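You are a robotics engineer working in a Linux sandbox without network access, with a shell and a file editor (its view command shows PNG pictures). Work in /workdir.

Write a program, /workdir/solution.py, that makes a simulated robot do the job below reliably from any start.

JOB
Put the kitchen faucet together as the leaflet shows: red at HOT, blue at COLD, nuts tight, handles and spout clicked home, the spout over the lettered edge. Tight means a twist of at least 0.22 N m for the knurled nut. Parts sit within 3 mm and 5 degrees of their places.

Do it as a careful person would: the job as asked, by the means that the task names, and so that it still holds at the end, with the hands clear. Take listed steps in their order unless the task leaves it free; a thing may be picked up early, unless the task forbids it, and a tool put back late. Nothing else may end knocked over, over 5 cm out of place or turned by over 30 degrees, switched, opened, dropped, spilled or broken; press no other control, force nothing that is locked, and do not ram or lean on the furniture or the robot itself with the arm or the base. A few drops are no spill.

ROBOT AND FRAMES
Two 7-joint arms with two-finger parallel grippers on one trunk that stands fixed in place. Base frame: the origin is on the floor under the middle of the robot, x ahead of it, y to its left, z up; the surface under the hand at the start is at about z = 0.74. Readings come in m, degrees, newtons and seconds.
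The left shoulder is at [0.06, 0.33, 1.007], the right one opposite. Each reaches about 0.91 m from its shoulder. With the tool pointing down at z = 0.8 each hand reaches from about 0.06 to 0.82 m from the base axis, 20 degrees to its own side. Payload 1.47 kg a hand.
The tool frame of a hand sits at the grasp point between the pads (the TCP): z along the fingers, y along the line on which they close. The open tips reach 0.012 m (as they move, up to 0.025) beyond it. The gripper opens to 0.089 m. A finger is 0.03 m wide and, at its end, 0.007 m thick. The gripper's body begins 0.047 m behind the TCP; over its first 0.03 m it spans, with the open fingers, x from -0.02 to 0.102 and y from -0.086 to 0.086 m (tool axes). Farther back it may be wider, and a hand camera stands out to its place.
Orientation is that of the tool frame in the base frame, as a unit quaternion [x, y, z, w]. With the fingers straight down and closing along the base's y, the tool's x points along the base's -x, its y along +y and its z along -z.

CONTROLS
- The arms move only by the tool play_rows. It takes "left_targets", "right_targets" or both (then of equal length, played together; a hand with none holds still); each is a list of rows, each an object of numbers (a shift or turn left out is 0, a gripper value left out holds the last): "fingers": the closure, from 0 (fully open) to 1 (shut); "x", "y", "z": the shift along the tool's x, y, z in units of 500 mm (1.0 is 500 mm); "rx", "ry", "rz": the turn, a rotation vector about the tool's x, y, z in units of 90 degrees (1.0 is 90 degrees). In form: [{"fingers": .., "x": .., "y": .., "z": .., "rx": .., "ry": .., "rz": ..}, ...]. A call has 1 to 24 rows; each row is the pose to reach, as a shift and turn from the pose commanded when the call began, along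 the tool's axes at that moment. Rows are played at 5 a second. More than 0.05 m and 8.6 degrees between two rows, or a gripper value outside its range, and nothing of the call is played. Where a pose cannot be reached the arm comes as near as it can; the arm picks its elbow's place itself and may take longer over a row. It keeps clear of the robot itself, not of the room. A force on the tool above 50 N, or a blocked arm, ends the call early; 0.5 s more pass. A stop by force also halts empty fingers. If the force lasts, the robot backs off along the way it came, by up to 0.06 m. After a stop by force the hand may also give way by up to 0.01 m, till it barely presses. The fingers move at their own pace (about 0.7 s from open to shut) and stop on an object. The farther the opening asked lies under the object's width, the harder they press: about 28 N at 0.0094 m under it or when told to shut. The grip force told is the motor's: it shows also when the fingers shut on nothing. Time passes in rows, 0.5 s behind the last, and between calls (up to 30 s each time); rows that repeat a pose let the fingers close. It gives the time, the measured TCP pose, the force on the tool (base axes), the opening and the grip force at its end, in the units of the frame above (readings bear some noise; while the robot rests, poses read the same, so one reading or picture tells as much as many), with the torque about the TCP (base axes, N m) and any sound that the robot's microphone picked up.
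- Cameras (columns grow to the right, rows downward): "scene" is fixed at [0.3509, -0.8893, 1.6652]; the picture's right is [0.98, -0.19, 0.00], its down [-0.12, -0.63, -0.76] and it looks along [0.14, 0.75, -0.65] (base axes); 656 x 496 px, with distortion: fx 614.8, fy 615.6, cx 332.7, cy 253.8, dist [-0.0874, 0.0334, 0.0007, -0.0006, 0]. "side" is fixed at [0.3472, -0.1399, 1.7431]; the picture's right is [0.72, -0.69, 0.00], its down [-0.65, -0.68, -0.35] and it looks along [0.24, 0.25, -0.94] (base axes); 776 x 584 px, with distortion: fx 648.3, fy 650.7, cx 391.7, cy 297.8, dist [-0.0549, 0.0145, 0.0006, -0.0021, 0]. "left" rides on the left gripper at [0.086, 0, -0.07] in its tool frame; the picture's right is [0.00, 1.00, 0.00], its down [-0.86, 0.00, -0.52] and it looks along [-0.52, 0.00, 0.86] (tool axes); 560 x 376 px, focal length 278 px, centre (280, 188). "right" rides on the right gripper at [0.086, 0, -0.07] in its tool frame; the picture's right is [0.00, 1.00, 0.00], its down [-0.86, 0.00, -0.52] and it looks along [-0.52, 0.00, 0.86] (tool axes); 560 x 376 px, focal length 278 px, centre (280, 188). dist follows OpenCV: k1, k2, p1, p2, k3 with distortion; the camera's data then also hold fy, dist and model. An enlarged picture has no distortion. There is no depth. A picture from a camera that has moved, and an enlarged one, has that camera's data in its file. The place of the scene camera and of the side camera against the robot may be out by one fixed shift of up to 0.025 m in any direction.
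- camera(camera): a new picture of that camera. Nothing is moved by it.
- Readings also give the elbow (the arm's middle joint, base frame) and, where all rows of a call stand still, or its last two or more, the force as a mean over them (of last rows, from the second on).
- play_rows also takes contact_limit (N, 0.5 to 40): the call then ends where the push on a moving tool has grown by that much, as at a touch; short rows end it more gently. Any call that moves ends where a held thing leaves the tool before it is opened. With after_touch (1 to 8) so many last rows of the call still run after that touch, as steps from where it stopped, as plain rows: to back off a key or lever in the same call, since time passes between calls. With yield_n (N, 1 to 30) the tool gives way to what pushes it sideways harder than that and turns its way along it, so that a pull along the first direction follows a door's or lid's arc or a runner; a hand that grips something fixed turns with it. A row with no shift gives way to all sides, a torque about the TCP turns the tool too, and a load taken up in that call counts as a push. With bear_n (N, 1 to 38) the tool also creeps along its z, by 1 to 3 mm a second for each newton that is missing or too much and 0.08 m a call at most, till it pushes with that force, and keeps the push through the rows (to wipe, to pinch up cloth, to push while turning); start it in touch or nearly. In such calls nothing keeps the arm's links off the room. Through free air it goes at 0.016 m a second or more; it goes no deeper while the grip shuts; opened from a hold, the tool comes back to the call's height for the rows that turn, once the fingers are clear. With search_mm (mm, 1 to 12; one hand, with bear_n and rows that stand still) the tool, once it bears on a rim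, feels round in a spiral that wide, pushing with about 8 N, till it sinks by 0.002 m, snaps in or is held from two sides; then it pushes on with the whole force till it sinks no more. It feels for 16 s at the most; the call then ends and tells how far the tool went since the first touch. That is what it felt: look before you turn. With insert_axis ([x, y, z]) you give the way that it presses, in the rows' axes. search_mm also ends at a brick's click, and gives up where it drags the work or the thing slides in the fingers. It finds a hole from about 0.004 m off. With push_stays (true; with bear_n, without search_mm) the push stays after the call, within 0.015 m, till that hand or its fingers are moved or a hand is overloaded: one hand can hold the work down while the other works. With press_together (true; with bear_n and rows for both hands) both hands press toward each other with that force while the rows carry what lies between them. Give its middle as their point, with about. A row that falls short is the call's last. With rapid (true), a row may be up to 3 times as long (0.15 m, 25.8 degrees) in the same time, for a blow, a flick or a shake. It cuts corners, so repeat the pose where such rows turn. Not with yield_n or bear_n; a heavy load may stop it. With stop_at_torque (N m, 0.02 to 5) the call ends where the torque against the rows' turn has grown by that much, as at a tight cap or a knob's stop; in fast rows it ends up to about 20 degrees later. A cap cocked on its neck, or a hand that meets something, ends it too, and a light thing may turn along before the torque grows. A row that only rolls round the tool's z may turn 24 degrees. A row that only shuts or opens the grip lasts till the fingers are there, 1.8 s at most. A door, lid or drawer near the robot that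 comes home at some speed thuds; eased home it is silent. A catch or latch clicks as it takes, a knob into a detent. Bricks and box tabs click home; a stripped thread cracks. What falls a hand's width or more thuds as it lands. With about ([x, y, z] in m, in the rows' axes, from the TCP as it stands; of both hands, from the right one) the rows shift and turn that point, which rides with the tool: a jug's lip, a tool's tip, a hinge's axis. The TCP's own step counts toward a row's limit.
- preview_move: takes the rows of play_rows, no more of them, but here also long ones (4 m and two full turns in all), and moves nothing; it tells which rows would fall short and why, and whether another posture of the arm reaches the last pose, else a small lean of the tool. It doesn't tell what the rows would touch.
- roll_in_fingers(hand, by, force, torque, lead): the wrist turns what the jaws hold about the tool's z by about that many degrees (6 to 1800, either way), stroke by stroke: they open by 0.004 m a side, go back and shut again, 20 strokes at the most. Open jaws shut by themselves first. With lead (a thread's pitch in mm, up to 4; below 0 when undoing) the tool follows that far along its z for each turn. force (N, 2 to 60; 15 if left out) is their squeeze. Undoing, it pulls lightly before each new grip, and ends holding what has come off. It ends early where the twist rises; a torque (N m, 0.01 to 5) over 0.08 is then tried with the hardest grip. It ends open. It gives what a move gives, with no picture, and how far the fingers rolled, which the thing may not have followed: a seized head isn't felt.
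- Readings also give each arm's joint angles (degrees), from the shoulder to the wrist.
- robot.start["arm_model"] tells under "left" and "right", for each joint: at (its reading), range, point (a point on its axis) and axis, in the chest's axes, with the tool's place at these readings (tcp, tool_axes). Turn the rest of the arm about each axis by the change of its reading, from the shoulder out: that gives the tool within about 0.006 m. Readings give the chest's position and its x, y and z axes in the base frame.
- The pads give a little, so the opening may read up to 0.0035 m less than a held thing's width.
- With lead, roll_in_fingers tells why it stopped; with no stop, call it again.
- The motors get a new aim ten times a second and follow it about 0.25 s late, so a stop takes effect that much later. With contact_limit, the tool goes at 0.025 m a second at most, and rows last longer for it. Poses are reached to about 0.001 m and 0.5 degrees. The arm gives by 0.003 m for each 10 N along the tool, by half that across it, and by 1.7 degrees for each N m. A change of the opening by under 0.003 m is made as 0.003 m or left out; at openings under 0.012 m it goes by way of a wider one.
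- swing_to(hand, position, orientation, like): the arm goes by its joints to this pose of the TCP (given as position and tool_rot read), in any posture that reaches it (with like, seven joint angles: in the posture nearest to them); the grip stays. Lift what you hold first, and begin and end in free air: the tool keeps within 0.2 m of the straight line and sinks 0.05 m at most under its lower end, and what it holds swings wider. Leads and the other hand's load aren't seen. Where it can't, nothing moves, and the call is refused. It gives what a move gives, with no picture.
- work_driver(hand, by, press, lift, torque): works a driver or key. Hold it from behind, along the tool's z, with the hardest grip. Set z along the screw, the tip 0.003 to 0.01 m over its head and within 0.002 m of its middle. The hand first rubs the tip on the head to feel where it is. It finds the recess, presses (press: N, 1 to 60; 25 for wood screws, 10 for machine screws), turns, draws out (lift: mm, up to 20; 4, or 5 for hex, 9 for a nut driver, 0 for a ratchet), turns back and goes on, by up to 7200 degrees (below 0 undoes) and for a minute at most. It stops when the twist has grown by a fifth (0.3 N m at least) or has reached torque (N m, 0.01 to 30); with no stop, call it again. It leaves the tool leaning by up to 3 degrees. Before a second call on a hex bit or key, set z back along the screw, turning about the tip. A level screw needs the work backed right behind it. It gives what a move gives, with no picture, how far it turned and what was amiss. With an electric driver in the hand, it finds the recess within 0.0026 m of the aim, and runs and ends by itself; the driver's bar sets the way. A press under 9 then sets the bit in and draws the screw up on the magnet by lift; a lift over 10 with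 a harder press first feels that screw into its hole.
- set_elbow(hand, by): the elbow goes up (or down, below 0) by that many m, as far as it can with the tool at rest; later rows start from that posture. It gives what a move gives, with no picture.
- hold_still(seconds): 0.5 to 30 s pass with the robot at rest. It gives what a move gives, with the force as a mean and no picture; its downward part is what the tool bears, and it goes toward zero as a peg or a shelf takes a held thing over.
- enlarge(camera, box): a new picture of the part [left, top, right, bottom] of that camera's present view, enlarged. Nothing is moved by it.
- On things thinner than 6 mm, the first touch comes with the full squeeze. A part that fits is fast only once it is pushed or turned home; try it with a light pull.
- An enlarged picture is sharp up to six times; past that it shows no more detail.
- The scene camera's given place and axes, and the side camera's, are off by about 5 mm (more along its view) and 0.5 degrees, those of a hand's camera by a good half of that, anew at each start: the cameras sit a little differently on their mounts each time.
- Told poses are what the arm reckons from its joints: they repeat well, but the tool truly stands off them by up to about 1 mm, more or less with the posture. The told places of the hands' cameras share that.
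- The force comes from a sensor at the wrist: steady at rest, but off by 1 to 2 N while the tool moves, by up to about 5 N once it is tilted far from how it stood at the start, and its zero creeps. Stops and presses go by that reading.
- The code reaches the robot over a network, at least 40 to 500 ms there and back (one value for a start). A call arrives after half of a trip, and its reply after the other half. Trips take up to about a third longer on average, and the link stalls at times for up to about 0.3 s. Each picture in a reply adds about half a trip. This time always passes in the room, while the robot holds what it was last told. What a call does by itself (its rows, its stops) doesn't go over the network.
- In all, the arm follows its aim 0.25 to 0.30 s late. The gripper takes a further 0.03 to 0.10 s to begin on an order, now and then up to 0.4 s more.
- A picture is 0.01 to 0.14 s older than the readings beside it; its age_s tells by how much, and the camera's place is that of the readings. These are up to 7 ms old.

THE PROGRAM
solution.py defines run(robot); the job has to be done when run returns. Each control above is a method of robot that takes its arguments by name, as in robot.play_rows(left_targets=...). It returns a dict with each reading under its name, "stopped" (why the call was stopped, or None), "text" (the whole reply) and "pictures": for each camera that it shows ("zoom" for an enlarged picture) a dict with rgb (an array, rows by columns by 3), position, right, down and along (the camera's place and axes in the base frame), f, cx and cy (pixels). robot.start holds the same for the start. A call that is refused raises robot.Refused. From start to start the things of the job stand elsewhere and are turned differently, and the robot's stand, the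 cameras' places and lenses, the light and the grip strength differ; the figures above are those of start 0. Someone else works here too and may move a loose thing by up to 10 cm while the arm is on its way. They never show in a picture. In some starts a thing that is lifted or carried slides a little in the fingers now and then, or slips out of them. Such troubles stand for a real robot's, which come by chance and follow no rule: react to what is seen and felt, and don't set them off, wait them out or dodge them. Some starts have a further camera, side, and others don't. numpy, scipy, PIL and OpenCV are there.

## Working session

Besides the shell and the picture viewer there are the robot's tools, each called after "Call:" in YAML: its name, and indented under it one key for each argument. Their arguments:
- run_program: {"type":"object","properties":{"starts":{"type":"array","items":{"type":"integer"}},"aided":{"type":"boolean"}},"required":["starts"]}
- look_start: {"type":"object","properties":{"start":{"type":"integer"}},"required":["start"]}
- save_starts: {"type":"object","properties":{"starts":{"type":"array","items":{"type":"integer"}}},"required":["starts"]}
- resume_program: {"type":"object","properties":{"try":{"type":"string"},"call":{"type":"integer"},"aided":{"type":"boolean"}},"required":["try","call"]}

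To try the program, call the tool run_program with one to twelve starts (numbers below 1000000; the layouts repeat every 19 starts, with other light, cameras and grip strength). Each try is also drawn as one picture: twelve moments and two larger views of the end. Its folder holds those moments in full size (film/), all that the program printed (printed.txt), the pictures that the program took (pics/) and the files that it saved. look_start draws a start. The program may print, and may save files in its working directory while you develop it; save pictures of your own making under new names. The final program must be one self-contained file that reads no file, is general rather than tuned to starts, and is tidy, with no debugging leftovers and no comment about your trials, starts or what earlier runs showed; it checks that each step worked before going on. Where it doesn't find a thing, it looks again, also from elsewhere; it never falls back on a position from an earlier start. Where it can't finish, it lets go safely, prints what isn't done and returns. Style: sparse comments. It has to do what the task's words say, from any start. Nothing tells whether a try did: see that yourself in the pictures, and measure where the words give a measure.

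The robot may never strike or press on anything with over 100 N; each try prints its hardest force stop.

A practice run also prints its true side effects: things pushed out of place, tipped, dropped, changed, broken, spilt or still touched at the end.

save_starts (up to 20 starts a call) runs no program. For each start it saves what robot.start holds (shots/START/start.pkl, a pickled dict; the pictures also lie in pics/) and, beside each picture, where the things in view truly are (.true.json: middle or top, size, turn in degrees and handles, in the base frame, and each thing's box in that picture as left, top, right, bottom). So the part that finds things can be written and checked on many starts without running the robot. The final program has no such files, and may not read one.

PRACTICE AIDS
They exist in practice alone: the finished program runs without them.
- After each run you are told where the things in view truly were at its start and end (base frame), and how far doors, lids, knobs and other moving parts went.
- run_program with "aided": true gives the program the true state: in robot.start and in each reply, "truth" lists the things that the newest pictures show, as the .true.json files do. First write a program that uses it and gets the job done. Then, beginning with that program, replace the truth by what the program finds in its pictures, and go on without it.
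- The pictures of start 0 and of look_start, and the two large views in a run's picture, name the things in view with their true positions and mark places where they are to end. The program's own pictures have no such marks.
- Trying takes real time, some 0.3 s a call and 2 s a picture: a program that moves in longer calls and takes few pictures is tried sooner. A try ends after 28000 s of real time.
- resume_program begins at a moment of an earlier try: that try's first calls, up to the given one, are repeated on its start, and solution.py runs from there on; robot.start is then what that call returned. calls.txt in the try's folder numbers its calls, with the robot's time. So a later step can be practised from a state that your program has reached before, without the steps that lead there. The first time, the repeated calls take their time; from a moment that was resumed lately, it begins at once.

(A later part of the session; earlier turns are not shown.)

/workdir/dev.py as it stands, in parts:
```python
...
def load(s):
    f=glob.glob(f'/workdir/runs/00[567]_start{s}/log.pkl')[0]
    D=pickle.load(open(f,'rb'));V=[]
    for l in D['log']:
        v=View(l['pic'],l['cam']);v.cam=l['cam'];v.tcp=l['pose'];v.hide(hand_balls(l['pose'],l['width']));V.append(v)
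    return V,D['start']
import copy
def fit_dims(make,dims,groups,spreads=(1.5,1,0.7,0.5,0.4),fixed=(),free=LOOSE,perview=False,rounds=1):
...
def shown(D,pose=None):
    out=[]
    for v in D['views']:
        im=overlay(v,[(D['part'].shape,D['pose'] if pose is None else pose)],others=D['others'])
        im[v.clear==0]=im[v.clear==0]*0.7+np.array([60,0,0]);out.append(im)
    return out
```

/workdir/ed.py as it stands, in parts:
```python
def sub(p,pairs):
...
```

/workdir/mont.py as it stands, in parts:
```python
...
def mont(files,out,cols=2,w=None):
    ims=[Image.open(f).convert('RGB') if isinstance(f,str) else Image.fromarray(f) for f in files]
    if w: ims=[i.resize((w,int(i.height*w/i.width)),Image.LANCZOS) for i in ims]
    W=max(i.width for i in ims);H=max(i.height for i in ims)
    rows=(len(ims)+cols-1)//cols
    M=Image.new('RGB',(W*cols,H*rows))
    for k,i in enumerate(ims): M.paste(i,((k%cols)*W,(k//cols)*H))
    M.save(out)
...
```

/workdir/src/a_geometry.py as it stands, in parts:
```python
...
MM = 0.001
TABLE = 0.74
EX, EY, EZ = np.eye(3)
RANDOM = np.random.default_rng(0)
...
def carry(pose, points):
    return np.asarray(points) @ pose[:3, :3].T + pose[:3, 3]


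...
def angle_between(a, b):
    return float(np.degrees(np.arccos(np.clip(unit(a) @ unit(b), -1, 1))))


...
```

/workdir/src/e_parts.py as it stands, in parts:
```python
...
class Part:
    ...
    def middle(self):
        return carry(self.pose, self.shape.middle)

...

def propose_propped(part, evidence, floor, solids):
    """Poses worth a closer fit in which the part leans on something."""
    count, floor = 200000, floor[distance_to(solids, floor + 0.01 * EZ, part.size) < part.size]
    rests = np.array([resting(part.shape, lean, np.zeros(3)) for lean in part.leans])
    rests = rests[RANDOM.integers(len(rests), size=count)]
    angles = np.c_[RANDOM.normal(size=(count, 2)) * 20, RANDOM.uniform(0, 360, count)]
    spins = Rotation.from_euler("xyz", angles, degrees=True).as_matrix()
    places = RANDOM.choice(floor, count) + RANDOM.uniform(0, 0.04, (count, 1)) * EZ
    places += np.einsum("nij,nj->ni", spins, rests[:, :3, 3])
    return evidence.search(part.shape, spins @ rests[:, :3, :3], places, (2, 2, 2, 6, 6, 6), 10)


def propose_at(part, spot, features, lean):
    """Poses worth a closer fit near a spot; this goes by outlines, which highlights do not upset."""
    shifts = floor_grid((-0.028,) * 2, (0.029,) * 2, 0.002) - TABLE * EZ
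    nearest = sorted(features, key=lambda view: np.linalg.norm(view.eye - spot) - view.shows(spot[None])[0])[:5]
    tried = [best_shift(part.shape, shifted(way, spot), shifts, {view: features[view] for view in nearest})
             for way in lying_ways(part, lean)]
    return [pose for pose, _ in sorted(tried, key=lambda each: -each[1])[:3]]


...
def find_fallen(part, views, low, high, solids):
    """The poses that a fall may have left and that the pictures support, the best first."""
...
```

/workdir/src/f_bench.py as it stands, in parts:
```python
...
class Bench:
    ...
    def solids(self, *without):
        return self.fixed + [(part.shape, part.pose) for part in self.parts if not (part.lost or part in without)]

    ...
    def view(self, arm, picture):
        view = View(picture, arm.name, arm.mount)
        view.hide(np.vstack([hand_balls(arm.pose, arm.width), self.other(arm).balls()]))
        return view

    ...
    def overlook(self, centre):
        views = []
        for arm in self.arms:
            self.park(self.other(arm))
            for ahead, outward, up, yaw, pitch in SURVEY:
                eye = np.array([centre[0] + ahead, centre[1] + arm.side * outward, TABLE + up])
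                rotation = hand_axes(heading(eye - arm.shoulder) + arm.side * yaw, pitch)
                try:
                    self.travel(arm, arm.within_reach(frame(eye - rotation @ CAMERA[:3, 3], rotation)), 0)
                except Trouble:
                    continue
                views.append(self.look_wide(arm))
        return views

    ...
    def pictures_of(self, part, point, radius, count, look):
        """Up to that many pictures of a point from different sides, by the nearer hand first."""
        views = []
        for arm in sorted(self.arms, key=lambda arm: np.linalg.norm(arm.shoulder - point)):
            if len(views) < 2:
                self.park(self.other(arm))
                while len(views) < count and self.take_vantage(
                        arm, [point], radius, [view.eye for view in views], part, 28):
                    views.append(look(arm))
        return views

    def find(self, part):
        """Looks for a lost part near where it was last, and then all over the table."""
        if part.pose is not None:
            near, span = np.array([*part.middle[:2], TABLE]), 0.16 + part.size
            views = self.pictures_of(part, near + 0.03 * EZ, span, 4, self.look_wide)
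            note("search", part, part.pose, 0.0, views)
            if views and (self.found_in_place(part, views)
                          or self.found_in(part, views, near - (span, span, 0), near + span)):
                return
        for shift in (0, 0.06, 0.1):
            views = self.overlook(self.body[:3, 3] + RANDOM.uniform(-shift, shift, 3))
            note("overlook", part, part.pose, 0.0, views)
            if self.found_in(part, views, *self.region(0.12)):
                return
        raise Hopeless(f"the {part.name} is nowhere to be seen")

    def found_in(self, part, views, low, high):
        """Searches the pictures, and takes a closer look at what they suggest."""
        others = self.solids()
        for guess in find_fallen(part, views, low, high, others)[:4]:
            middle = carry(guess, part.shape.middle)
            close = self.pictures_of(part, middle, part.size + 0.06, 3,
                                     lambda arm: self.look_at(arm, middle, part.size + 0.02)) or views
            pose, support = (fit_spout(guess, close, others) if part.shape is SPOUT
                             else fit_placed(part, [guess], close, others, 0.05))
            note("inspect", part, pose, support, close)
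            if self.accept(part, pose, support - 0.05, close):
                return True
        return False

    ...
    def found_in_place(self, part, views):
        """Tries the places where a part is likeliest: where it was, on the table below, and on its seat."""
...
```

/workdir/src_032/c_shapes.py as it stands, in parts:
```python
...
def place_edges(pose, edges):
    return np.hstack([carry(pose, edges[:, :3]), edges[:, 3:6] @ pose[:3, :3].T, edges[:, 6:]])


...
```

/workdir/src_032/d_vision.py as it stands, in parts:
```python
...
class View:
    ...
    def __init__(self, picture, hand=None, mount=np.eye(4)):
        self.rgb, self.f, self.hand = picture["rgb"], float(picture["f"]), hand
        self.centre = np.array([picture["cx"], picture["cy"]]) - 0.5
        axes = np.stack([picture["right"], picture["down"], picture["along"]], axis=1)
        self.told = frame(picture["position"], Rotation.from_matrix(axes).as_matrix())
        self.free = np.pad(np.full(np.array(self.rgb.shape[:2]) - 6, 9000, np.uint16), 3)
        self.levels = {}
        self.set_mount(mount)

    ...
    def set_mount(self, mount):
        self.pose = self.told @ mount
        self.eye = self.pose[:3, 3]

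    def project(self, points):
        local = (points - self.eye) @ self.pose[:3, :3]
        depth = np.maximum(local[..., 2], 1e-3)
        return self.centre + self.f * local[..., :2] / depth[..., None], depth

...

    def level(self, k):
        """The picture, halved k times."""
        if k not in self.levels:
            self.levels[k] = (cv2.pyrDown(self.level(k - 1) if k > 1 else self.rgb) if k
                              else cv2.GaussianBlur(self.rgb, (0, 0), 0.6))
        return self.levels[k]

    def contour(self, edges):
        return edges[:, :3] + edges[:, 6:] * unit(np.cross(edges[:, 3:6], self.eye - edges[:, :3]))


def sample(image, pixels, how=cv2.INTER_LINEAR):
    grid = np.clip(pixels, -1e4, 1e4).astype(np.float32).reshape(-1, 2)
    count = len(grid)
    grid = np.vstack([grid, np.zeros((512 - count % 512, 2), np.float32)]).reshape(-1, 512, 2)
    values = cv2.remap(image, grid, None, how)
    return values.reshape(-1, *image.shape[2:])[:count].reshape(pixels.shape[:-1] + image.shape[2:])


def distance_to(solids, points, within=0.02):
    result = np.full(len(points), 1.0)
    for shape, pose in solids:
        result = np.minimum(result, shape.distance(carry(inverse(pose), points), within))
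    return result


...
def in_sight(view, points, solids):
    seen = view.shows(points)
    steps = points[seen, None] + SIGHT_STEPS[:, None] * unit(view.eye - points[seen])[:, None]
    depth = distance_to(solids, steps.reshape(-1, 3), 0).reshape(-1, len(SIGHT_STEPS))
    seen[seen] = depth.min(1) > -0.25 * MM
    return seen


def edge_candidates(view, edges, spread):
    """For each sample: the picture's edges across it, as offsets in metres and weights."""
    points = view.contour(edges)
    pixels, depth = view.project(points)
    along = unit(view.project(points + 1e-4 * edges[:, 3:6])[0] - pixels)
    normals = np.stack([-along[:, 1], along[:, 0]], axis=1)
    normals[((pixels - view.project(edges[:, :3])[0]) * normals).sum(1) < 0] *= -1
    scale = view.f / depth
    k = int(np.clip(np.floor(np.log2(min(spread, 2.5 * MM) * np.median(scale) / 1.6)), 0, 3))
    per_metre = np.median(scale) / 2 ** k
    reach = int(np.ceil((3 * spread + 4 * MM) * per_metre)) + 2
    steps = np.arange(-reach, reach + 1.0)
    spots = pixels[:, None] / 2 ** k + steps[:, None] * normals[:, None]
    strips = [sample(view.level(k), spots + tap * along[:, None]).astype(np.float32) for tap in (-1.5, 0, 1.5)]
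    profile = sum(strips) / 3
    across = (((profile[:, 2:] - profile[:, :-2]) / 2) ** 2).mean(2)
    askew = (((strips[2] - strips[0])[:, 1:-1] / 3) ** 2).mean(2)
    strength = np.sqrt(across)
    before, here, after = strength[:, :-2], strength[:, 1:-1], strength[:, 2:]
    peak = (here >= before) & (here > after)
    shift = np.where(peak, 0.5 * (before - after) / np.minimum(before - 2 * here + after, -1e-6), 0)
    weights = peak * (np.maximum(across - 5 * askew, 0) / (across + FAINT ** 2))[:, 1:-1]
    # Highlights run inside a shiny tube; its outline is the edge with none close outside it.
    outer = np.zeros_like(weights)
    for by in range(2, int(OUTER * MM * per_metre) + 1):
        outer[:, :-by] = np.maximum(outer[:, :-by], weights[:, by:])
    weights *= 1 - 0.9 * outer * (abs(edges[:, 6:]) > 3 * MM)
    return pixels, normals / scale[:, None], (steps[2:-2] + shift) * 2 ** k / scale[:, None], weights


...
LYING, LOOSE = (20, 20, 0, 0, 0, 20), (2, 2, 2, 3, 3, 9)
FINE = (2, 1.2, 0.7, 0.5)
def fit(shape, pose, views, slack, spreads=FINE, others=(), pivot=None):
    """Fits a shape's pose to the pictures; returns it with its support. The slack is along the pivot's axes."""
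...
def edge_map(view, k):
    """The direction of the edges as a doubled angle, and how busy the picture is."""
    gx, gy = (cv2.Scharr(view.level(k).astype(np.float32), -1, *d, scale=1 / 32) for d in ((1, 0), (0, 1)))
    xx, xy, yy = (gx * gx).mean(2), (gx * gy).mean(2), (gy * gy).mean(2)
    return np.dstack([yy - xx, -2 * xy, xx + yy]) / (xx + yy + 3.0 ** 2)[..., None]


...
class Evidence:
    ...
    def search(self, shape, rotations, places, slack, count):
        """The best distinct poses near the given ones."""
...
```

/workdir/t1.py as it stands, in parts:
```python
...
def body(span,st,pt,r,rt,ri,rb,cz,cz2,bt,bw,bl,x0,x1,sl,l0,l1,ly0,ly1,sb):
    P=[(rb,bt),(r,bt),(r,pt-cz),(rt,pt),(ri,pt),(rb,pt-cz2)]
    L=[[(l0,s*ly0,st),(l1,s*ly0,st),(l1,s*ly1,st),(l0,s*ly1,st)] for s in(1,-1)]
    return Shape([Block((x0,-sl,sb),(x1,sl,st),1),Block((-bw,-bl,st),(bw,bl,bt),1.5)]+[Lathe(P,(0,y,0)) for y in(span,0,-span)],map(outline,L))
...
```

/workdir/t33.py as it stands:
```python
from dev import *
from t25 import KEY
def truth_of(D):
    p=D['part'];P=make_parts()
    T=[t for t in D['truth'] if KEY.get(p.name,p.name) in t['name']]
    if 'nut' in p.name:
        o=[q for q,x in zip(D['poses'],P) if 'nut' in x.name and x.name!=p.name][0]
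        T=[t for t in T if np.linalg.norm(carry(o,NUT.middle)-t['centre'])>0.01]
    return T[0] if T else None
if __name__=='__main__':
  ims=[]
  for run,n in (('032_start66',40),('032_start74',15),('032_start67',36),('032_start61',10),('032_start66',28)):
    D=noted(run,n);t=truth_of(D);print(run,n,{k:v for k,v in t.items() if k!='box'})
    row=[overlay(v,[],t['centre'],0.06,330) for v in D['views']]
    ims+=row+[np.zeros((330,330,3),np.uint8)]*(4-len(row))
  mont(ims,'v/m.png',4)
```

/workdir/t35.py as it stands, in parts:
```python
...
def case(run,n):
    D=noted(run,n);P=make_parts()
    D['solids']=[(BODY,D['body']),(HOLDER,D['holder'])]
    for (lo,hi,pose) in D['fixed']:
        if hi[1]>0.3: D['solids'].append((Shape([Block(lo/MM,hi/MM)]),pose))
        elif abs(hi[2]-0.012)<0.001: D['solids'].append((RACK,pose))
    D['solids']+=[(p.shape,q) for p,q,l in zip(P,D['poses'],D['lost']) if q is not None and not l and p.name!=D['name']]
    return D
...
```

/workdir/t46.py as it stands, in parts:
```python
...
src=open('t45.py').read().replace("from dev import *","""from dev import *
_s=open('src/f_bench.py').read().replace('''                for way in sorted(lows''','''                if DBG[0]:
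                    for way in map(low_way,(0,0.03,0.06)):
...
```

```bash
cd /workdir; grep -v "register\|  push\|rolled" runs/033_start81/notes.txt | cut -c1-210 | sed -n '14,60p'
```

```text
   travel right 2 [ 26.7  13.6 -24.4  97.6   5.9  70.1 109.7] [  5.04  12.53   0.    97.59   0.    69.89 113.87] 0.438 101.200
   fixtures [  50.08 -224.51    0.  ] [ -0.33 224.57   0.  ]
   take spout right 0.030 [0. 0. 0.] 33.798 60.000 [ 0.7  -0.24  0.74]
   travel right 2 [ 24.2  16.2  -7.2 130.1  88.2   3.4  92.4] [ 17.78  16.46   0.   129.74  89.     1.01  90.83] 0.723 141.600
  confirm#0 spout s=0.27 d=[ 0.65 -0.47  0.  ] r=[ 0.   -0.   -0.16] yaw 108.3 tilt 93.8 | true-fit [-0.6  -0.24  0.78] yaw -154.0 tilt 94
   gripped 0.018 0.018 28.1 [-0.4 -0.3  0.3]
   travel right 15 [ -10.9   47.3   -2.6   71.2   59.3   86.6 -121.7] [ -12.62   47.11    0.     71.86   57.99   85.46 -121.41] 1.012 190.800
   travel left 2 [ 24.9  22.   16.6  89.7   8.6  38.5 153.3] [ 38.68  21.34   0.    89.29  18.08  39.61 147.77] 0.615 203.200
   travel left 2 [  35.5   30.6   27.5   76.3  -42.8   56.6 -120.2] [  54.84   27.87    0.     77.98  -26.74   50.85 -127.36] 1.242 223.700
  hold#1 spout s=0.27 d=[0.01 6.51 0.56] r=[ 0.49  0.63 -5.97] yaw -5.5 tilt 0.7 | true-fit [-0.63  0.38  0.61] yaw -96.0 tilt 1
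   travel left 2 [ 34.4  45.9 -13.5  47.9  40.7  74.8 109.6] [ 28.38  44.53   0.    49.68  30.38  71.35 112.19] 0.376 248.900
  hold#2 spout s=0.24 d=[0.   0.05 0.54] r=[-0.36  0.09  0.17] yaw 0.1 tilt 0.6 | true-fit [-0.22 -0.41  0.41] yaw -90.0 tilt 0
   lowered -1.512 [-0.01 -0.24  1.1 ]
   travel right 2 [  2.2  40.8 -22.3  51.7  32.9 100.3  61.4] [-8.81 39.08  0.   52.77 19.27 96.59 66.98] 0.532 285.300
   travel left 2 [ 49.6  39.3 -16.6  59.3  20.3  63.7 152.3] [ 40.19  38.4    0.    59.77   7.89  62.19 157.73] 0.261 290.900
  review#3 spout s=0.25 d=[-1.93  0.31 -1.5 ] r=[ 0.09 -1.59 -0.66] yaw -0.5 tilt 1.6 | true-fit [-0.15 -1.33  1.19] yaw -90.0 tilt 1
   take deck plate right 0.066 [0. 0. 0.] 0.000 0.000 [ 0.65 -0.02  0.79]
   travel left 2 [ -7.7 -42.  -15.7 137.5 -10.5  83.4 -78.2] [-30.3  -40.     0.   137.61  -0.    82.39 -90.28] 1.285 304.000
   travel right 3 [ 52.3  26.8 -21.1 106.8  12.4  48.8 119.6] [ 33.46  25.14   0.   107.19   0.    47.67 128.02] 0.605 315.200
  confirm#4 deck plate s=0.59 d=[1.29 0.75 0.  ] r=[ 0.    0.   -0.06] yaw 175.4 tilt 0.0 | true-fit [-0.01  0.32  0.  ] yaw -95.0 tilt 0
   gripped 0.054 0.054 27.9 [0.3 1.3 0.1]
   travel right 15 [ 39.   46.8 -18.4  67.1  14.4  68.6 110.4] [ 27.71  45.21   0.    67.75   0.08  67.19 117.53] 0.387 334.800
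   travel left 2 [-17.1 -19.4  35.5 130.7  39.2  40.6 129.9] [ 21.91 -15.96   0.   132.27  21.94  34.83 142.04] 1.278 346.300
  hold#5 deck plate s=0.34 d=[-0.81  0.12  0.17] r=[0. 0. 0.] yaw -179.7 tilt 0.2 | true-fit [ 0.84 -0.97 -0.37] yaw -90.0 tilt 0
    [right play_rows t=351 p=[650.1 -19.9 830.9]] stopped in row 5 (right hand): touch | 
   TROUBLE the deck plate has turned in the fingers
    [right play_rows t=355 p=[650.1 -20.  830.9]] stopped in row 2 (right hand): touch | 
   travel left 4 [ -8.2 -41.7 -15.4 137.  -10.3  84.  -78.7] [-30.3  -40.     0.   137.61  -0.    82.39 -90.28] 1.530 389.800
   no vantage right 0 0
   travel right 2 [-14.8 -41.  -10.8 137.5  -7.2  83.  -81.9] [-30.23 -39.94   0.   137.58   0.    82.37 -90.24] 0.300 401.200
   no vantage left 0 0
  search#6 deck plate s=0.00 d=[0. 0. 0.] r=[0. 0. 0.] yaw 180.0 tilt 0.3 | true-fit [  2.09  -1.18 -15.86] yaw -90.0 tilt 0
   travel left 2 [  19.3   16.5   -7.2   90.8    2.9   75.8 -166.4] [  13.2    16.31    0.     90.96    0.8    75.63 -165.21] 0.367 409.700
   travel left 5 [  27.8   21.9   10.    80.6   -0.7   85.2 -157.5] [  35.54   21.65    0.     80.61    2.8    85.24 -159.95] 0.276 425.200
   travel left 4 [ 22.8  22.7  -5.5  82.1  14.5  75.  -90.8] [ 18.57  22.75   0.    81.98  12.41  74.77 -89.25] 0.316 446.700
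   travel left 2 [ 29.7  18.1 -14.8  99.   16.2  43.5 -28.2] [ 16.6   17.32   0.    99.52   9.83  42.55 -23.98] 0.781 462.000
   travel left 4 [ 43.2  22.1 -33.8 100.4  -1.5  48.5  47.4] [ 13.77  18.84   0.   100.19 -17.35  49.92  57.53] 0.672 485.900
   travel left 2 [ 21.4  12.6 -12.8  97.9   3.2  69.8 111.5] [ 10.05  12.25   0.    97.94  -0.    69.81 113.89] 0.386 503.700
   travel left 2 [-14.8 -41.  -10.9 137.4  -7.1  83.  -82.3] [-30.3  -40.     0.   137.61  -0.    82.39 -90.28] 0.374 516.100
   travel right 2 [  11.8   14.5   -4.2   93.3    1.9   75.3 -166.3] [   8.25   14.38    0.     93.6     0.8    74.92 -165.26] 0.424 524.400
   travel right 4 [  24.5   16.2    8.3   88.5    0.4   82.8 -158.7] [  31.44   16.19    0.     88.33    2.79   83.   -160.24] 0.497 538.600
   travel right 4 [ 17.4  18.7  -3.2  87.8  13.9  73.2 -90.5] [ 14.81  18.74   0.    87.72  12.52  73.15 -89.93] 0.465 560.000
   travel right 2 [ 26.9  15.2 -14.8 102.9  15.5  42.  -27.3] [ 13.31  14.99   0.   102.75  10.02  41.68 -24.26] 0.805 575.000
   travel right 4 [ 36.6  20.5 -30.1 101.8  -3.7  47.7  48.8] [ 10.24  18.32   0.   100.94 -17.41  49.72  57.64] 0.836 598.200
   travel right 2 [ 38.2  15.5 -37.2  97.2   9.6  70.9 106.8] [  5.46  12.46   0.    97.67   0.    69.87 113.87] 0.827 617.400
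  overlook#6 deck plate s=0.00 d=[0. 0. 0.] r=[0. 0. 0.] yaw 180.0 tilt 0.3 | true-fit [  2.09  -1.18 -15.86] yaw -90.0 tilt 0
   travel right 3 [ 43.2  14.3 -33.7  79.4  13.9  87.4 100.4] [ 15.49  12.45   0.    79.61   5.79  86.36 105.19] 0.894 656.200
```

```bash
cd /workdir && for s in 79 83 82; do echo == $s; grep -v "register\|  push\|rolled\|travel" runs/033_start$s/notes.txt | cut -c1-190 | tac | sed '/DROPPED/q' | tac | head -16; done
```

```text
== 79
DROPPED cold nut from [ 647.31 -219.72  890.15]
   TROUBLE the cold nut slipped out of the fingers
   no vantage right 0 0
   no vantage left 0 0
  search#38 cold nut s=0.00 d=[0. 0. 0.] r=[0. 0. 0.] yaw -45.3 tilt 0.2 | true-fit [  2.79  -2.28 -56.65] yaw 4.0 tilt 0
   short right _force: 20.8
right_joint angles: [30.3, 21.5, -32.6, 100.0, -1.2, 48.7, 47.1]
right_elbow: [0.2031, -0.2788, 1.2632]
right joints allow a turn about the tool's z of: [160.0, -230.0]
chest position: [-0.0003, 0.0004, 1.007]
chest axes: [[1.0, 0.0, 0.0003], [0.0, 1.0, -0.0003], [-0.0003, 0.0003, 1.0]] (0.01018318113891878, 0.9867307269341026)
  overlook#38 cold nut s=0.00 d=[0. 0. 0.] r=[0. 0. 0.] yaw -45.3 tilt 0.2 | true-fit [  2.79  -2.28 -56.65] yaw 4.0 tilt 0
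  inspect#39 cold nut s=0.06 d=[ -71.83  200.33 -129.68] r=[101.04  42.95 101.89] yaw 91.2 tilt 90.0 | true-fit [74.62  1.4  67.02] yaw 132.0 tilt 0
  inspect#40 cold nut s=0.07 d=[ -71.69  183.75 -133.82] r=[101.07  42.55 101.64] yaw 90.8 tilt 90.0 | true-fit [74.48 17.97 71.16] yaw 132.0 tilt 0
  inspect#41 cold nut s=0.04 d=[-102.31 -390.28 -125.75] r=[101.28  39.31  99.51] yaw 87.5 tilt 90.0 | true-fit [105.1 388.   69.1] yaw 4.0 tilt 0
  inspect#42 cold nut s=0.06 d=[ -71.83  216.9  -128.37] r=[101.07  42.54 101.63] yaw 90.8 tilt 90.0 | true-fit [ 74.62 -15.18  65.72] yaw 132.0 tilt 0
== 83
DROPPED cold nut from [ 641.01 -163.95  890.35]
   TROUBLE the cold nut slipped out of the fingers
   no vantage right 0 0
   no vantage left 0 0
  search#20 cold nut s=0.00 d=[0. 0. 0.] r=[0. 0. 0.] yaw -30.3 tilt 0.2 | true-fit [  1.09  -9.15 -43.35] yaw -158.0 tilt 39
  overlook#20 cold nut s=0.00 d=[0. 0. 0.] r=[0. 0. 0.] yaw -30.3 tilt 0.2 | true-fit [  1.09  -9.15 -43.35] yaw -158.0 tilt 39
  inspect#21 cold nut s=0.04 d=[ -65.41  105.66 -132.33] r=[90.27 53.95 92.42] yaw 91.9 tilt 90.0 | true-fit [74.5  90.19 68.98] yaw -49.0 tilt 0
  inspect#22 cold nut s=0.03 d=[ -94.62 -399.15 -134.9 ] r=[90.88 51.45 90.56] yaw 89.2 tilt 90.0 | true-fit [ 95.71 390.    91.55] yaw -158.0 tilt 39
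  inspect#23 cold nut s=0.04 d=[ -65.52   63.47 -128.77] r=[90.18 54.34 92.7 ] yaw 92.3 tilt 90.0 | true-fit [ 66.61 -72.62  85.42] yaw -158.0 tilt 39
  inspect#24 cold nut s=0.03 d=[-115.11 -384.7  -124.76] r=[90.1  54.63 92.91] yaw 92.6 tilt 90.0 | true-fit [116.2  375.55  81.41] yaw -158.0 tilt 39
  overlook#25 cold nut s=0.00 d=[0. 0. 0.] r=[0. 0. 0.] yaw -30.3 tilt 0.2 | true-fit [  1.09  -9.15 -43.35] yaw -158.0 tilt 39
  inspect#26 cold nut s=0.03 d=[-120.2  -392.34 -129.81] r=[ 44.75 -82.12 -48.54] yaw -92.7 tilt 90.0 | true-fit [121.28 383.19  86.46] yaw -158.0 tilt 39
  overlook#27 cold nut s=0.00 d=[0. 0. 0.] r=[0. 0. 0.] yaw -30.3 tilt 0.2 | true-fit [  1.09  -9.15 -43.35] yaw -158.0 tilt 39
  inspect#28 cold nut s=0.01 d=[ 109.39 -235.52 -128.43] r=[ 68.22 -59.04 -16.67] yaw -51.6 tilt 90.0 | true-fit [-108.31  226.37   85.08] yaw -158.0 tilt 39
== 82
DROPPED hot cartridge from [689.15 117.46 820.7 ]
   TROUBLE the hot cartridge slipped out of the fingers
  search#9 hot cartridge s=0.00 d=[0. 0. 0.] r=[0. 0. 0.] yaw -12.4 tilt 0.5 | true-fit [  0.74  35.9  -60.2 ] yaw 172.0 tilt 96
  in place#10 hot cartridge s=0.08 d=[-39.64 -86.25   6.13] r=[-0.47  0.21 -0.07] yaw -12.5 tilt 0.0 | true-fit [ 40.38 122.15 -66.33] yaw 172.0 tilt 96
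  overlook#10 hot cartridge s=0.00 d=[0. 0. 0.] r=[0. 0. 0.] yaw -12.4 tilt 0.5 | true-fit [  0.74  35.9  -60.2 ] yaw 172.0 tilt 96
  overlook#11 hot cartridge s=0.00 d=[0. 0. 0.] r=[0. 0. 0.] yaw -12.4 tilt 0.5 | true-fit [  0.74  35.9  -60.2 ] yaw 172.0 tilt 96
   short right _force: 22.6
right_joint angles: [33.4, 20.6, -29.6, 100.5, -2.6, 48.9, 48.4]
right_elbow: [0.1962, -0.271, 1.2649]
right joints allow a turn about the tool's z of: [160.0, -230.0]
chest position: [-0.0002, 0.0003, 1.0069]
chest axes: [[1.0, 0.0, 0.0001], [0.0, 1.0, -0.0004], [-0.0001, 0.0004, 1.0]] (0.013567571461957889, 1.3225101709476617)
   short right : 0.0
right_grip_force: 23.2
right_joint angles: [33.7, 18.0, -34.0, 96.8, 1.5, 61.0, 73.4]
right_elbow: [0.1861, -0.281, 1.272]
```

```bash
cd /workdir && grep -v "register\|  push\|rolled\|travel" runs/033_start81/notes.txt | cut -c1-210 | sed -n '18,60p'; grep -n "t=35[0-9]\|35[0-9]\.\|34[6-9]\." runs/033_start81/calls.txt | cut -c1-260 | head -20; cat t35.py t40.py
```

```text
   no vantage left 0 0
  search#6 deck plate s=0.00 d=[0. 0. 0.] r=[0. 0. 0.] yaw 180.0 tilt 0.3 | true-fit [  2.09  -1.18 -15.86] yaw -90.0 tilt 0
  overlook#6 deck plate s=0.00 d=[0. 0. 0.] r=[0. 0. 0.] yaw 180.0 tilt 0.3 | true-fit [  2.09  -1.18 -15.86] yaw -90.0 tilt 0
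  inspect#7 deck plate s=0.17 d=[-72.07 -24.02 -51.62] r=[-126.88   -0.04 -127.6 ] yaw 0.1 tilt 90.0 | true-fit [74.16 22.85 35.75] yaw -90.0 tilt 0
   TROUBLE the deck plate needs another look before it can be gripped
  search#8 deck plate s=0.00 d=[0. 0. 0.] r=[0. 0. 0.] yaw 0.1 tilt 90.0 | true-fit [74.16 22.85 35.75] yaw -90.0 tilt 0
  in place#9 deck plate s=0.26 d=[74.45 23.79 34.61] r=[  0.25 -90.     0.16] yaw 0.3 tilt 0.0 | true-fit [-0.29 -0.95  1.15] yaw -90.0 tilt 0
  inspect#9 deck plate s=0.27 d=[ 2.69 34.15  7.57] r=[-29.84   2.27 177.48] yaw -4.3 tilt 109.1 | true-fit [ 71.47 -11.3   28.18] yaw -90.0 tilt 0
   TROUBLE the deck plate needs another look before it can be gripped
  search#10 deck plate s=0.00 d=[0. 0. 0.] r=[0. 0. 0.] yaw -4.3 tilt 109.1 | true-fit [ 71.47 -11.3   28.18] yaw -90.0 tilt 0
  in place#11 deck plate s=0.31 d=[ 2.18  1.36 -7.1 ] r=[-0.    0.   -0.07] yaw -4.4 tilt 109.1 | true-fit [ 69.29 -12.66  35.28] yaw -90.0 tilt 0
   TROUBLE the deck plate needs another look before it can be gripped
  search#11 deck plate s=0.00 d=[0. 0. 0.] r=[0. 0. 0.] yaw -4.4 tilt 109.1 | true-fit [ 69.29 -12.66  35.28] yaw -90.0 tilt 0
  in place#12 deck plate s=0.25 d=[ 69.49 -12.35  34.48] r=[  1.08 109.08  -1.09] yaw -179.8 tilt 0.0 | true-fit [-0.21 -0.31  0.81] yaw -90.0 tilt 0
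  inspect#12 deck plate s=0.13 d=[68.16 23.46 46.39] r=[  1.22 -70.91   1.3 ] yaw 0.2 tilt 180.0 | true-fit [  1.13 -36.13 -11.11] yaw -90.0 tilt 0
   no vantage right 0 0
   no vantage left 0 0
  inspect#13 deck plate s=0.24 d=[ 68.98 -12.81  35.79] r=[  1.19 -70.91   1.27] yaw 0.2 tilt 180.0 | true-fit [ 0.31  0.14 -0.5 ] yaw -90.0 tilt 0
  inspect#14 deck plate s=0.16 d=[-5.68 -0.59  1.91] r=[  29.82   -2.26 -177.34] yaw 0.1 tilt 90.0 | true-fit [ 74.96 -12.07  33.38] yaw -90.0 tilt 0
  inspect#15 deck plate s=0.28 d=[ -4.6  -10.11   0.46] r=[  31.75   -2.63 -177.01] yaw -10.4 tilt 88.8 | true-fit [73.89 -2.55 34.82] yaw -90.0 tilt 0
199:199 346.3 s set_elbow
200:200 346.5 s enlarge
201:201 348.2 s play_rows
202:202 350.8 s play_rows
203:203 352.0 s hold_still
204:204 353.2 s hold_still
205:205 354.7 s play_rows
206:206 355.9 s hold_still
207:207 357.5 s play_rows
208:208 358.7 s hold_still
from t33 import *
def join_tiles(tiles):
    logs=[[np.log(t+1.0) for t in row] for row in tiles]
    top,bottom=(np.median(r[0][:,-1]-r[1][:,0],axis=0) for r in logs)
    left,right=(np.median(logs[0][k][-1]-logs[1][k][0],axis=0) for k in (0,1))
    g=np.linalg.lstsq([[-1,1,0,0],[0,0,-1,1],[-1,0,1,0],[0,-1,0,1]],np.array([top,bottom,left,right]),rcond=None)[0]
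    g=np.exp(g).reshape(2,2,3)
    return np.vstack([np.hstack([np.clip(t*k,0,255).astype(np.uint8) for t,k in zip(row,gs)]) for row,gs in zip(tiles,g)]),g
def fixv(v):
    if v.rgb.shape[0]==752:
        v.rgb,g=join_tiles([[v.rgb[t:t+376,l:l+560] for l in (0,560)] for t in (0,376)]);v.levels={}
        return g
def case(run,n):
    D=noted(run,n);P=make_parts()
    D['solids']=[(BODY,D['body']),(HOLDER,D['holder'])]
    for (lo,hi,pose) in D['fixed']:
        if hi[1]>0.3: D['solids'].append((Shape([Block(lo/MM,hi/MM)]),pose))
        elif abs(hi[2]-0.012)<0.001: D['solids'].append((RACK,pose))
    D['solids']+=[(p.shape,q) for p,q,l in zip(P,D['poses'],D['lost']) if q is not None and not l and p.name!=D['name']]
    return D
if __name__=='__main__':
    D=case('032_start66',28);a=[v.rgb.copy() for v in D['views'][2:]]
    for v in D['views']: print(fixv(v).round(2).tolist())
    mont(a+[v.rgb for v in D['views'][2:]],'v/m.png',2,700)
from t35 import *
for run,n in pickle.load(open('cases.pkl','rb'))[int(sys.argv[1])::2]:
    D=case(run,n);p=D['part'];V=D['views'];S=D['solids'];t=truth_of(D)
    if p.shape is SPOUT or t['centre'][2]>0.81: continue
    near=carry(D['prior'],p.shape.middle);span=0.16+p.size;t0=time.time()
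    lo,hi=(np.r_[near[:2]-span,TABLE],np.r_[near[:2]+span,TABLE+0.13]) if D['tag']=='search' else (np.r_[0.35,D['body'][1,3]-0.44,TABLE],D['body'][:3,3]+(0.27,0.44,0.13))
    R=find_fallen(p,V,lo,hi,S)
    print(run[4:],n,p.name,len(V),t['tilt'],*['%d/%d'%(np.linalg.norm(carry(q,p.shape.middle)-t['centre'])/MM,abs(angle_between(q[:3,2],EZ)-t['tilt'])) for q in R[:4]],'%.0fs'%(time.time()-t0),flush=True)
```

```bash
cd /workdir && sed -n '/^def fit_edges/,/^def fit(/p' src/d_vision.py; cat > t47.py <<'E'
from t35 import *
out=[]
for n in (7,9,15):
    D=case('033_start81',n);out+=shown(D)[:3]
mont(out,'v/m.png',3,520)
E
python t47.py
```

```text
def fit_edges(build, slack, views, solids, spreads):
    """Moves the edges build(x, view) onto those of the pictures; slack is the prior on x.

    Returns x and the support: how much more edge lies on the samples than beside them.
    """
    size = len(slack)
    x, support, firmness = np.zeros(size), 0.0, np.diag((MM / np.array(slack, float)) ** 2)
    sight = {}
    for spread in np.array(spreads) * MM:
        found = []
        for view in views:
            edges = build(x, view)
            if view not in sight or spread > MM:
                sight[view] = in_sight(view, view.contour(edges), solids(x, view)) & (
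                    np.linalg.norm(np.cross(edges[:, 3:6], unit(view.eye - edges[:, :3])), axis=1) > 0.25)
            seen = sight[view]
            if seen.sum() < 8:
                continue
            pixels, normals, offsets, weights = edge_candidates(view, edges[seen], spread)
            slopes = [((view.project(view.contour(build(x + step, view)[seen]))[0] - pixels) * normals).sum(1) / 0.1
                      for step in np.eye(size) * 0.1]
            beside = sum((weights * np.exp(-0.5 * ((offsets - by) / spread) ** 2)).max(1) / 2
                         for by in (-2.5 * MM, 2.5 * MM))
            order = np.argsort(-weights * np.exp(-0.1 * (offsets / spread) ** 2), axis=1)[:, :3]
            found.append((np.reshape(slopes, (size, len(pixels))).T, np.take_along_axis(offsets, order, 1),
                          np.take_along_axis(weights, order, 1), beside))
        if not found:
            return x, 0.0
        slopes, offsets, weights, beside = (np.concatenate(part) for part in zip(*found))
        step = np.zeros(size)
        for _ in range(8):
            share = weights * np.exp(-0.5 * ((offsets - (slopes @ step)[:, None]) / spread) ** 2)
            trust = share.sum(1) + 1e-9
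            target = (share * offsets).sum(1) / trust
            weighted = slopes.T * (trust / (trust + 0.3))
            step = np.linalg.solve(weighted @ slopes + firmness, weighted @ target - firmness @ x)
        x, support = x + step, float((share.max(1) - beside).sum() / (len(share) + 20))
    return x, support


# Slack along x, y, z in millimetres and about them in degrees.
LYING, LOOSE = (20, 20, 0, 0, 0, 20), (2, 2, 2, 3, 3, 9)
FINE = (2, 1.2, 0.7, 0.5)


def fit(shape, pose, views, slack, spreads=FINE, others=(), pivot=None):
```

View /workdir/v/m.png

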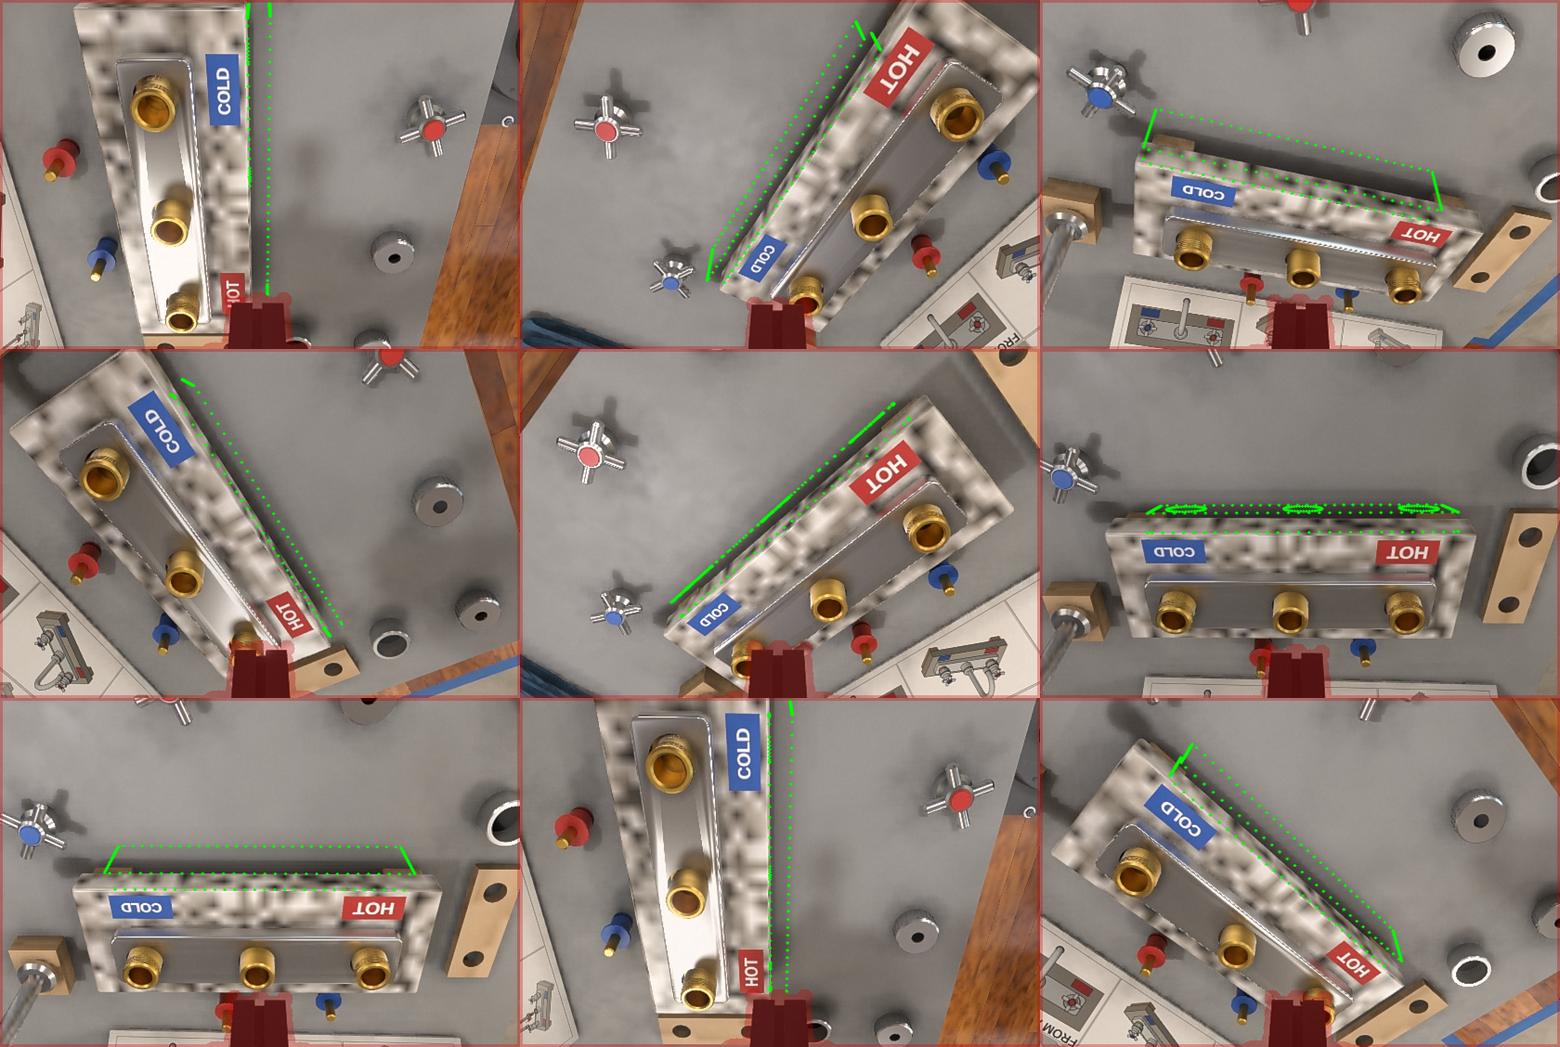

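```bash
cd /workdir && cat t33.py | head -20; cat t34.py; python - <<'E'
from ed import sub
sub('src/d_vision.py',[
('''        self.levels = {}
        self.set_mount(mount)''','''        self.novel, self.levels = np.ones_like(self.free, np.uint8), {}
        self.set_mount(mount)'''),
('''    def level(self, k):''','''    def discount(self, solids):
        """Keeps the edges of known solids from passing for those of anything else."""
        for shape, pose in solids:
            points = self.contour(place_edges(pose, shape.edges))
            (pixels, depth), seen = self.project(points), in_sight(self, points, solids)
            for k in np.flatnonzero(seen[1:] & seen[:-1] & (np.linalg.norm(np.diff(points, axis=0), axis=1) < 0.012)):
                cv2.line(self.novel, *pixels[k:k + 2].round().astype(int).tolist(), 0, int(2 * MM * self.f / depth[k]) + 1)
        return self

    def level(self, k):'''),
('''    # Highlights run inside''','''    weights *= sample(view.novel, spots[:, 2:-2] * 2 ** k, cv2.INTER_NEAREST)
    # Highlights run inside'''),
('''    return np.dstack([yy - xx, -2 * xy, xx + yy]) / (xx + yy + 3.0 ** 2)[..., None]''',
'''    return np.dstack([yy - xx, -2 * xy, xx + yy]) * (view.novel[::2 ** k, ::2 ** k] / (xx + yy + 3.0 ** 2))[..., None]'''),
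])
sub('src/e_parts.py',[
(('def propose_propped','def propose_at'),'''def propose_propped(part, evidence, floor, solids, count=200000):
    """Poses worth a closer fit in which the part leans on something, or is caught below where it was."""
    floor = floor[distance_to(solids, floor + 0.01 * EZ, part.size) < part.size]
    angles = np.c_[RANDOM.normal(size=(count, 2)) * 20, RANDOM.uniform(0, 360, count)]
    guesses = [(RANDOM.choice(floor, count) + RANDOM.uniform(0.01, 0.06, (count, 1)) * EZ,
                Rotation.from_euler("xyz", angles, degrees=True).as_matrix() @ RANDOM.choice(part.leans, count))]
    if part.pose is not None:
        drops = RANDOM.uniform(-0.005, max(part.middle[2] - TABLE - 0.03, 0.01), (count, 1))
        tilts = RANDOM.normal(size=(count, 3)) * RANDOM.uniform(0, 1.4 / part.size, (count, 1))
        guesses.append((part.middle + RANDOM.normal(size=(count, 3)) * (0.011, 0.011, 0) - drops * EZ,
                        Rotation.from_rotvec(tilts, degrees=True).as_matrix() @ part.pose[:3, :3]))
    return [pose for middles, rotations in guesses for pose in evidence.search(
        part.shape, rotations, middles - rotations @ part.shape.middle, (2, 2, 2, *[0.2 / part.size] * 3), 10)]


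'''),
])
sub('src/f_bench.py',[
('''        views = []
        for arm in sorted(self.arms, key=lambda arm: np.linalg.norm(arm.shoulder - point)):''','''        views, solids = [], self.solids()
        while distance_to(solids, point[None])[0] < 0.008:
            point = point + 0.01 * EZ
        for arm in sorted(self.arms, key=lambda arm: np.linalg.norm(arm.shoulder - point)):'''),
('''                    views.append(look(arm))''','''                    views.append(look(arm).discount(solids))'''),
('''            if views and (self.found_in_place(part, views)
                          or self.found_in(part, views, near - (span, span, 0), near + span)):''','''            if views and self.found_in(part, views, near - (span, span, 0), near + span):'''),
('''            views = self.overlook(self.body[:3, 3] + RANDOM.uniform(-shift, shift, 3))
''','''            views = self.overlook(self.body[:3, 3] + RANDOM.uniform(-shift, shift, 3))
            views = [view.discount(self.solids()) for view in views]
'''),
('''        others = self.solids()
        for guess in find_fallen''','''        if part.pose is not None and self.found_in_place(part, views):
            return True
        others = self.solids()
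        for guess in find_fallen'''),
])
sub('dev.py',[("V.append(v)\n    D['views']=V","V.append(v)\n    for v in V: v.novel=np.ones_like(v.free,np.uint8)\n    D['views']=V")])
E
cat > t48.py <<'E'
from t35 import *
import re
C=[]
for f in sorted(glob.glob('runs/03[23]_start*/n*.pkl')):
    D=pickle.load(open(f,'rb'))
    if D['tag'] in('search','overlook'):
        t=truth_of(D)
        if t and t['centre'][2]>0.7: C.append((f.split('/')[1],int(f[-7:-4])));print(C[-1],D['tag'],D['name'],len(D['views']),t['centre'],t['tilt'])
pickle.dump(C,open('cases2.pkl','wb'))
E
python t48.py | grep 033
```

```text
from dev import *
from t25 import KEY
def truth_of(D):
    p=D['part'];P=make_parts()
    T=[t for t in D['truth'] if KEY.get(p.name,p.name) in t['name']]
    if 'nut' in p.name:
        o=[q for q,x in zip(D['poses'],P) if 'nut' in x.name and x.name!=p.name][0]
        T=[t for t in T if np.linalg.norm(carry(o,NUT.middle)-t['centre'])>0.01]
    return T[0] if T else None
if __name__=='__main__':
  ims=[]
  for run,n in (('032_start66',40),('032_start74',15),('032_start67',36),('032_start61',10),('032_start66',28)):
    D=noted(run,n);t=truth_of(D);print(run,n,{k:v for k,v in t.items() if k!='box'})
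    row=[overlay(v,[],t['centre'],0.06,330) for v in D['views']]
    ims+=row+[np.zeros((330,330,3),np.uint8)]*(4-len(row))
  mont(ims,'v/m.png',4)
from t33 import *
import re
# list of search cases: first search after each loss, with the truth
C=[]
for f in sorted(glob.glob('runs/03[2-9]_start*/notes.txt')+glob.glob('runs/02[4-9]_start*/notes.txt')+glob.glob('runs/030_start*/notes.txt')):
    run=f.split('/')[1];seen=set()
    for l in open(f):
        m=re.match(r'\s+(search|overlook)#(\d+) (.*?) s=',l)
        if not m: continue
        n=int(m.group(2))
        try: D=noted(run,n)
        except Exception as e: continue
        if D['tag']!=m.group(1): continue
        t=truth_of(D)
        if t is None or t['centre'][2]<0.7: continue
        key=(m.group(1),D['name'],tuple(t['centre']))
        far=np.abs(carry(D['prior'],D['part'].shape.middle)[:2]-t['centre'][:2]).max() if D['prior'] is not None else 0
        if key in seen or (m.group(1)=='search' and far>0.16): continue
        seen.add(key);C.append((run,n));print(run,n,D['tag'],D['name'],len(D['views']),t['centre'],t['tilt'],'%.2f'%far)
pickle.dump(C,open('cases.pkl','wb'))Traceback (most recent call last):
  File "/workdir/t48.py", line 7, in <module>
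    t=truth_of(D)
  File "/workdir/t33.py", line 4, in truth_of
    p=D['part'];P=make_parts()
      ~^^^^^^^^
KeyError: 'part'
```

```bash
cd /workdir && python t34.py | wc -l && cat > t40.py <<'E'
from t35 import *
C=pickle.load(open('cases.pkl','rb'))
if len(sys.argv)>2: C=[c for c in C if any(k in c[0] for k in sys.argv[2:])]
for run,n in C[int(sys.argv[1])::2]:
    D=case(run,n);p=D['part'];V=D['views'];S=D['solids'];t=truth_of(D);p.pose=D['prior']
    if not V: continue
    V=[v.discount(S) for v in V]
    near=carry(D['prior'],p.shape.middle);span=0.16+p.size;t0=time.time()
    lo,hi=(np.r_[near[:2]-span,TABLE],np.r_[near[:2]+span,TABLE+0.13]) if D['tag']=='search' else (np.r_[0.35,D['body'][1,3]-0.44,TABLE],D['body'][:3,3]+(0.27,0.44,0.13))
    R=find_fallen(p,V,lo,hi,S)
    print(run,n,D['tag'][0],p.name,len(V),'z%.0f'%((t['centre'][2]-TABLE)/MM),'t',t['tilt'],'|',*['%d/%d(%.2f)'%(np.linalg.norm(carry(q,p.shape.middle)-t['centre'])/MM,abs(angle_between(q[:3,2],EZ)-t['tilt']),fit(p.shape,q,V,LOOSE,FINE[2:],S)[1]) for q in R[:3]],'%.0fs'%(time.time()-t0),flush=True)
E
(python t40.py 0 > o1.txt 2>&1 & python t40.py 1 > o2.txt 2>&1; wait); cat o1.txt o2.txt | sort
```

```text
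63
Still running in the background as job /tmp/bash_jobs.1000/779394b5bf94 (pid 18731).
```

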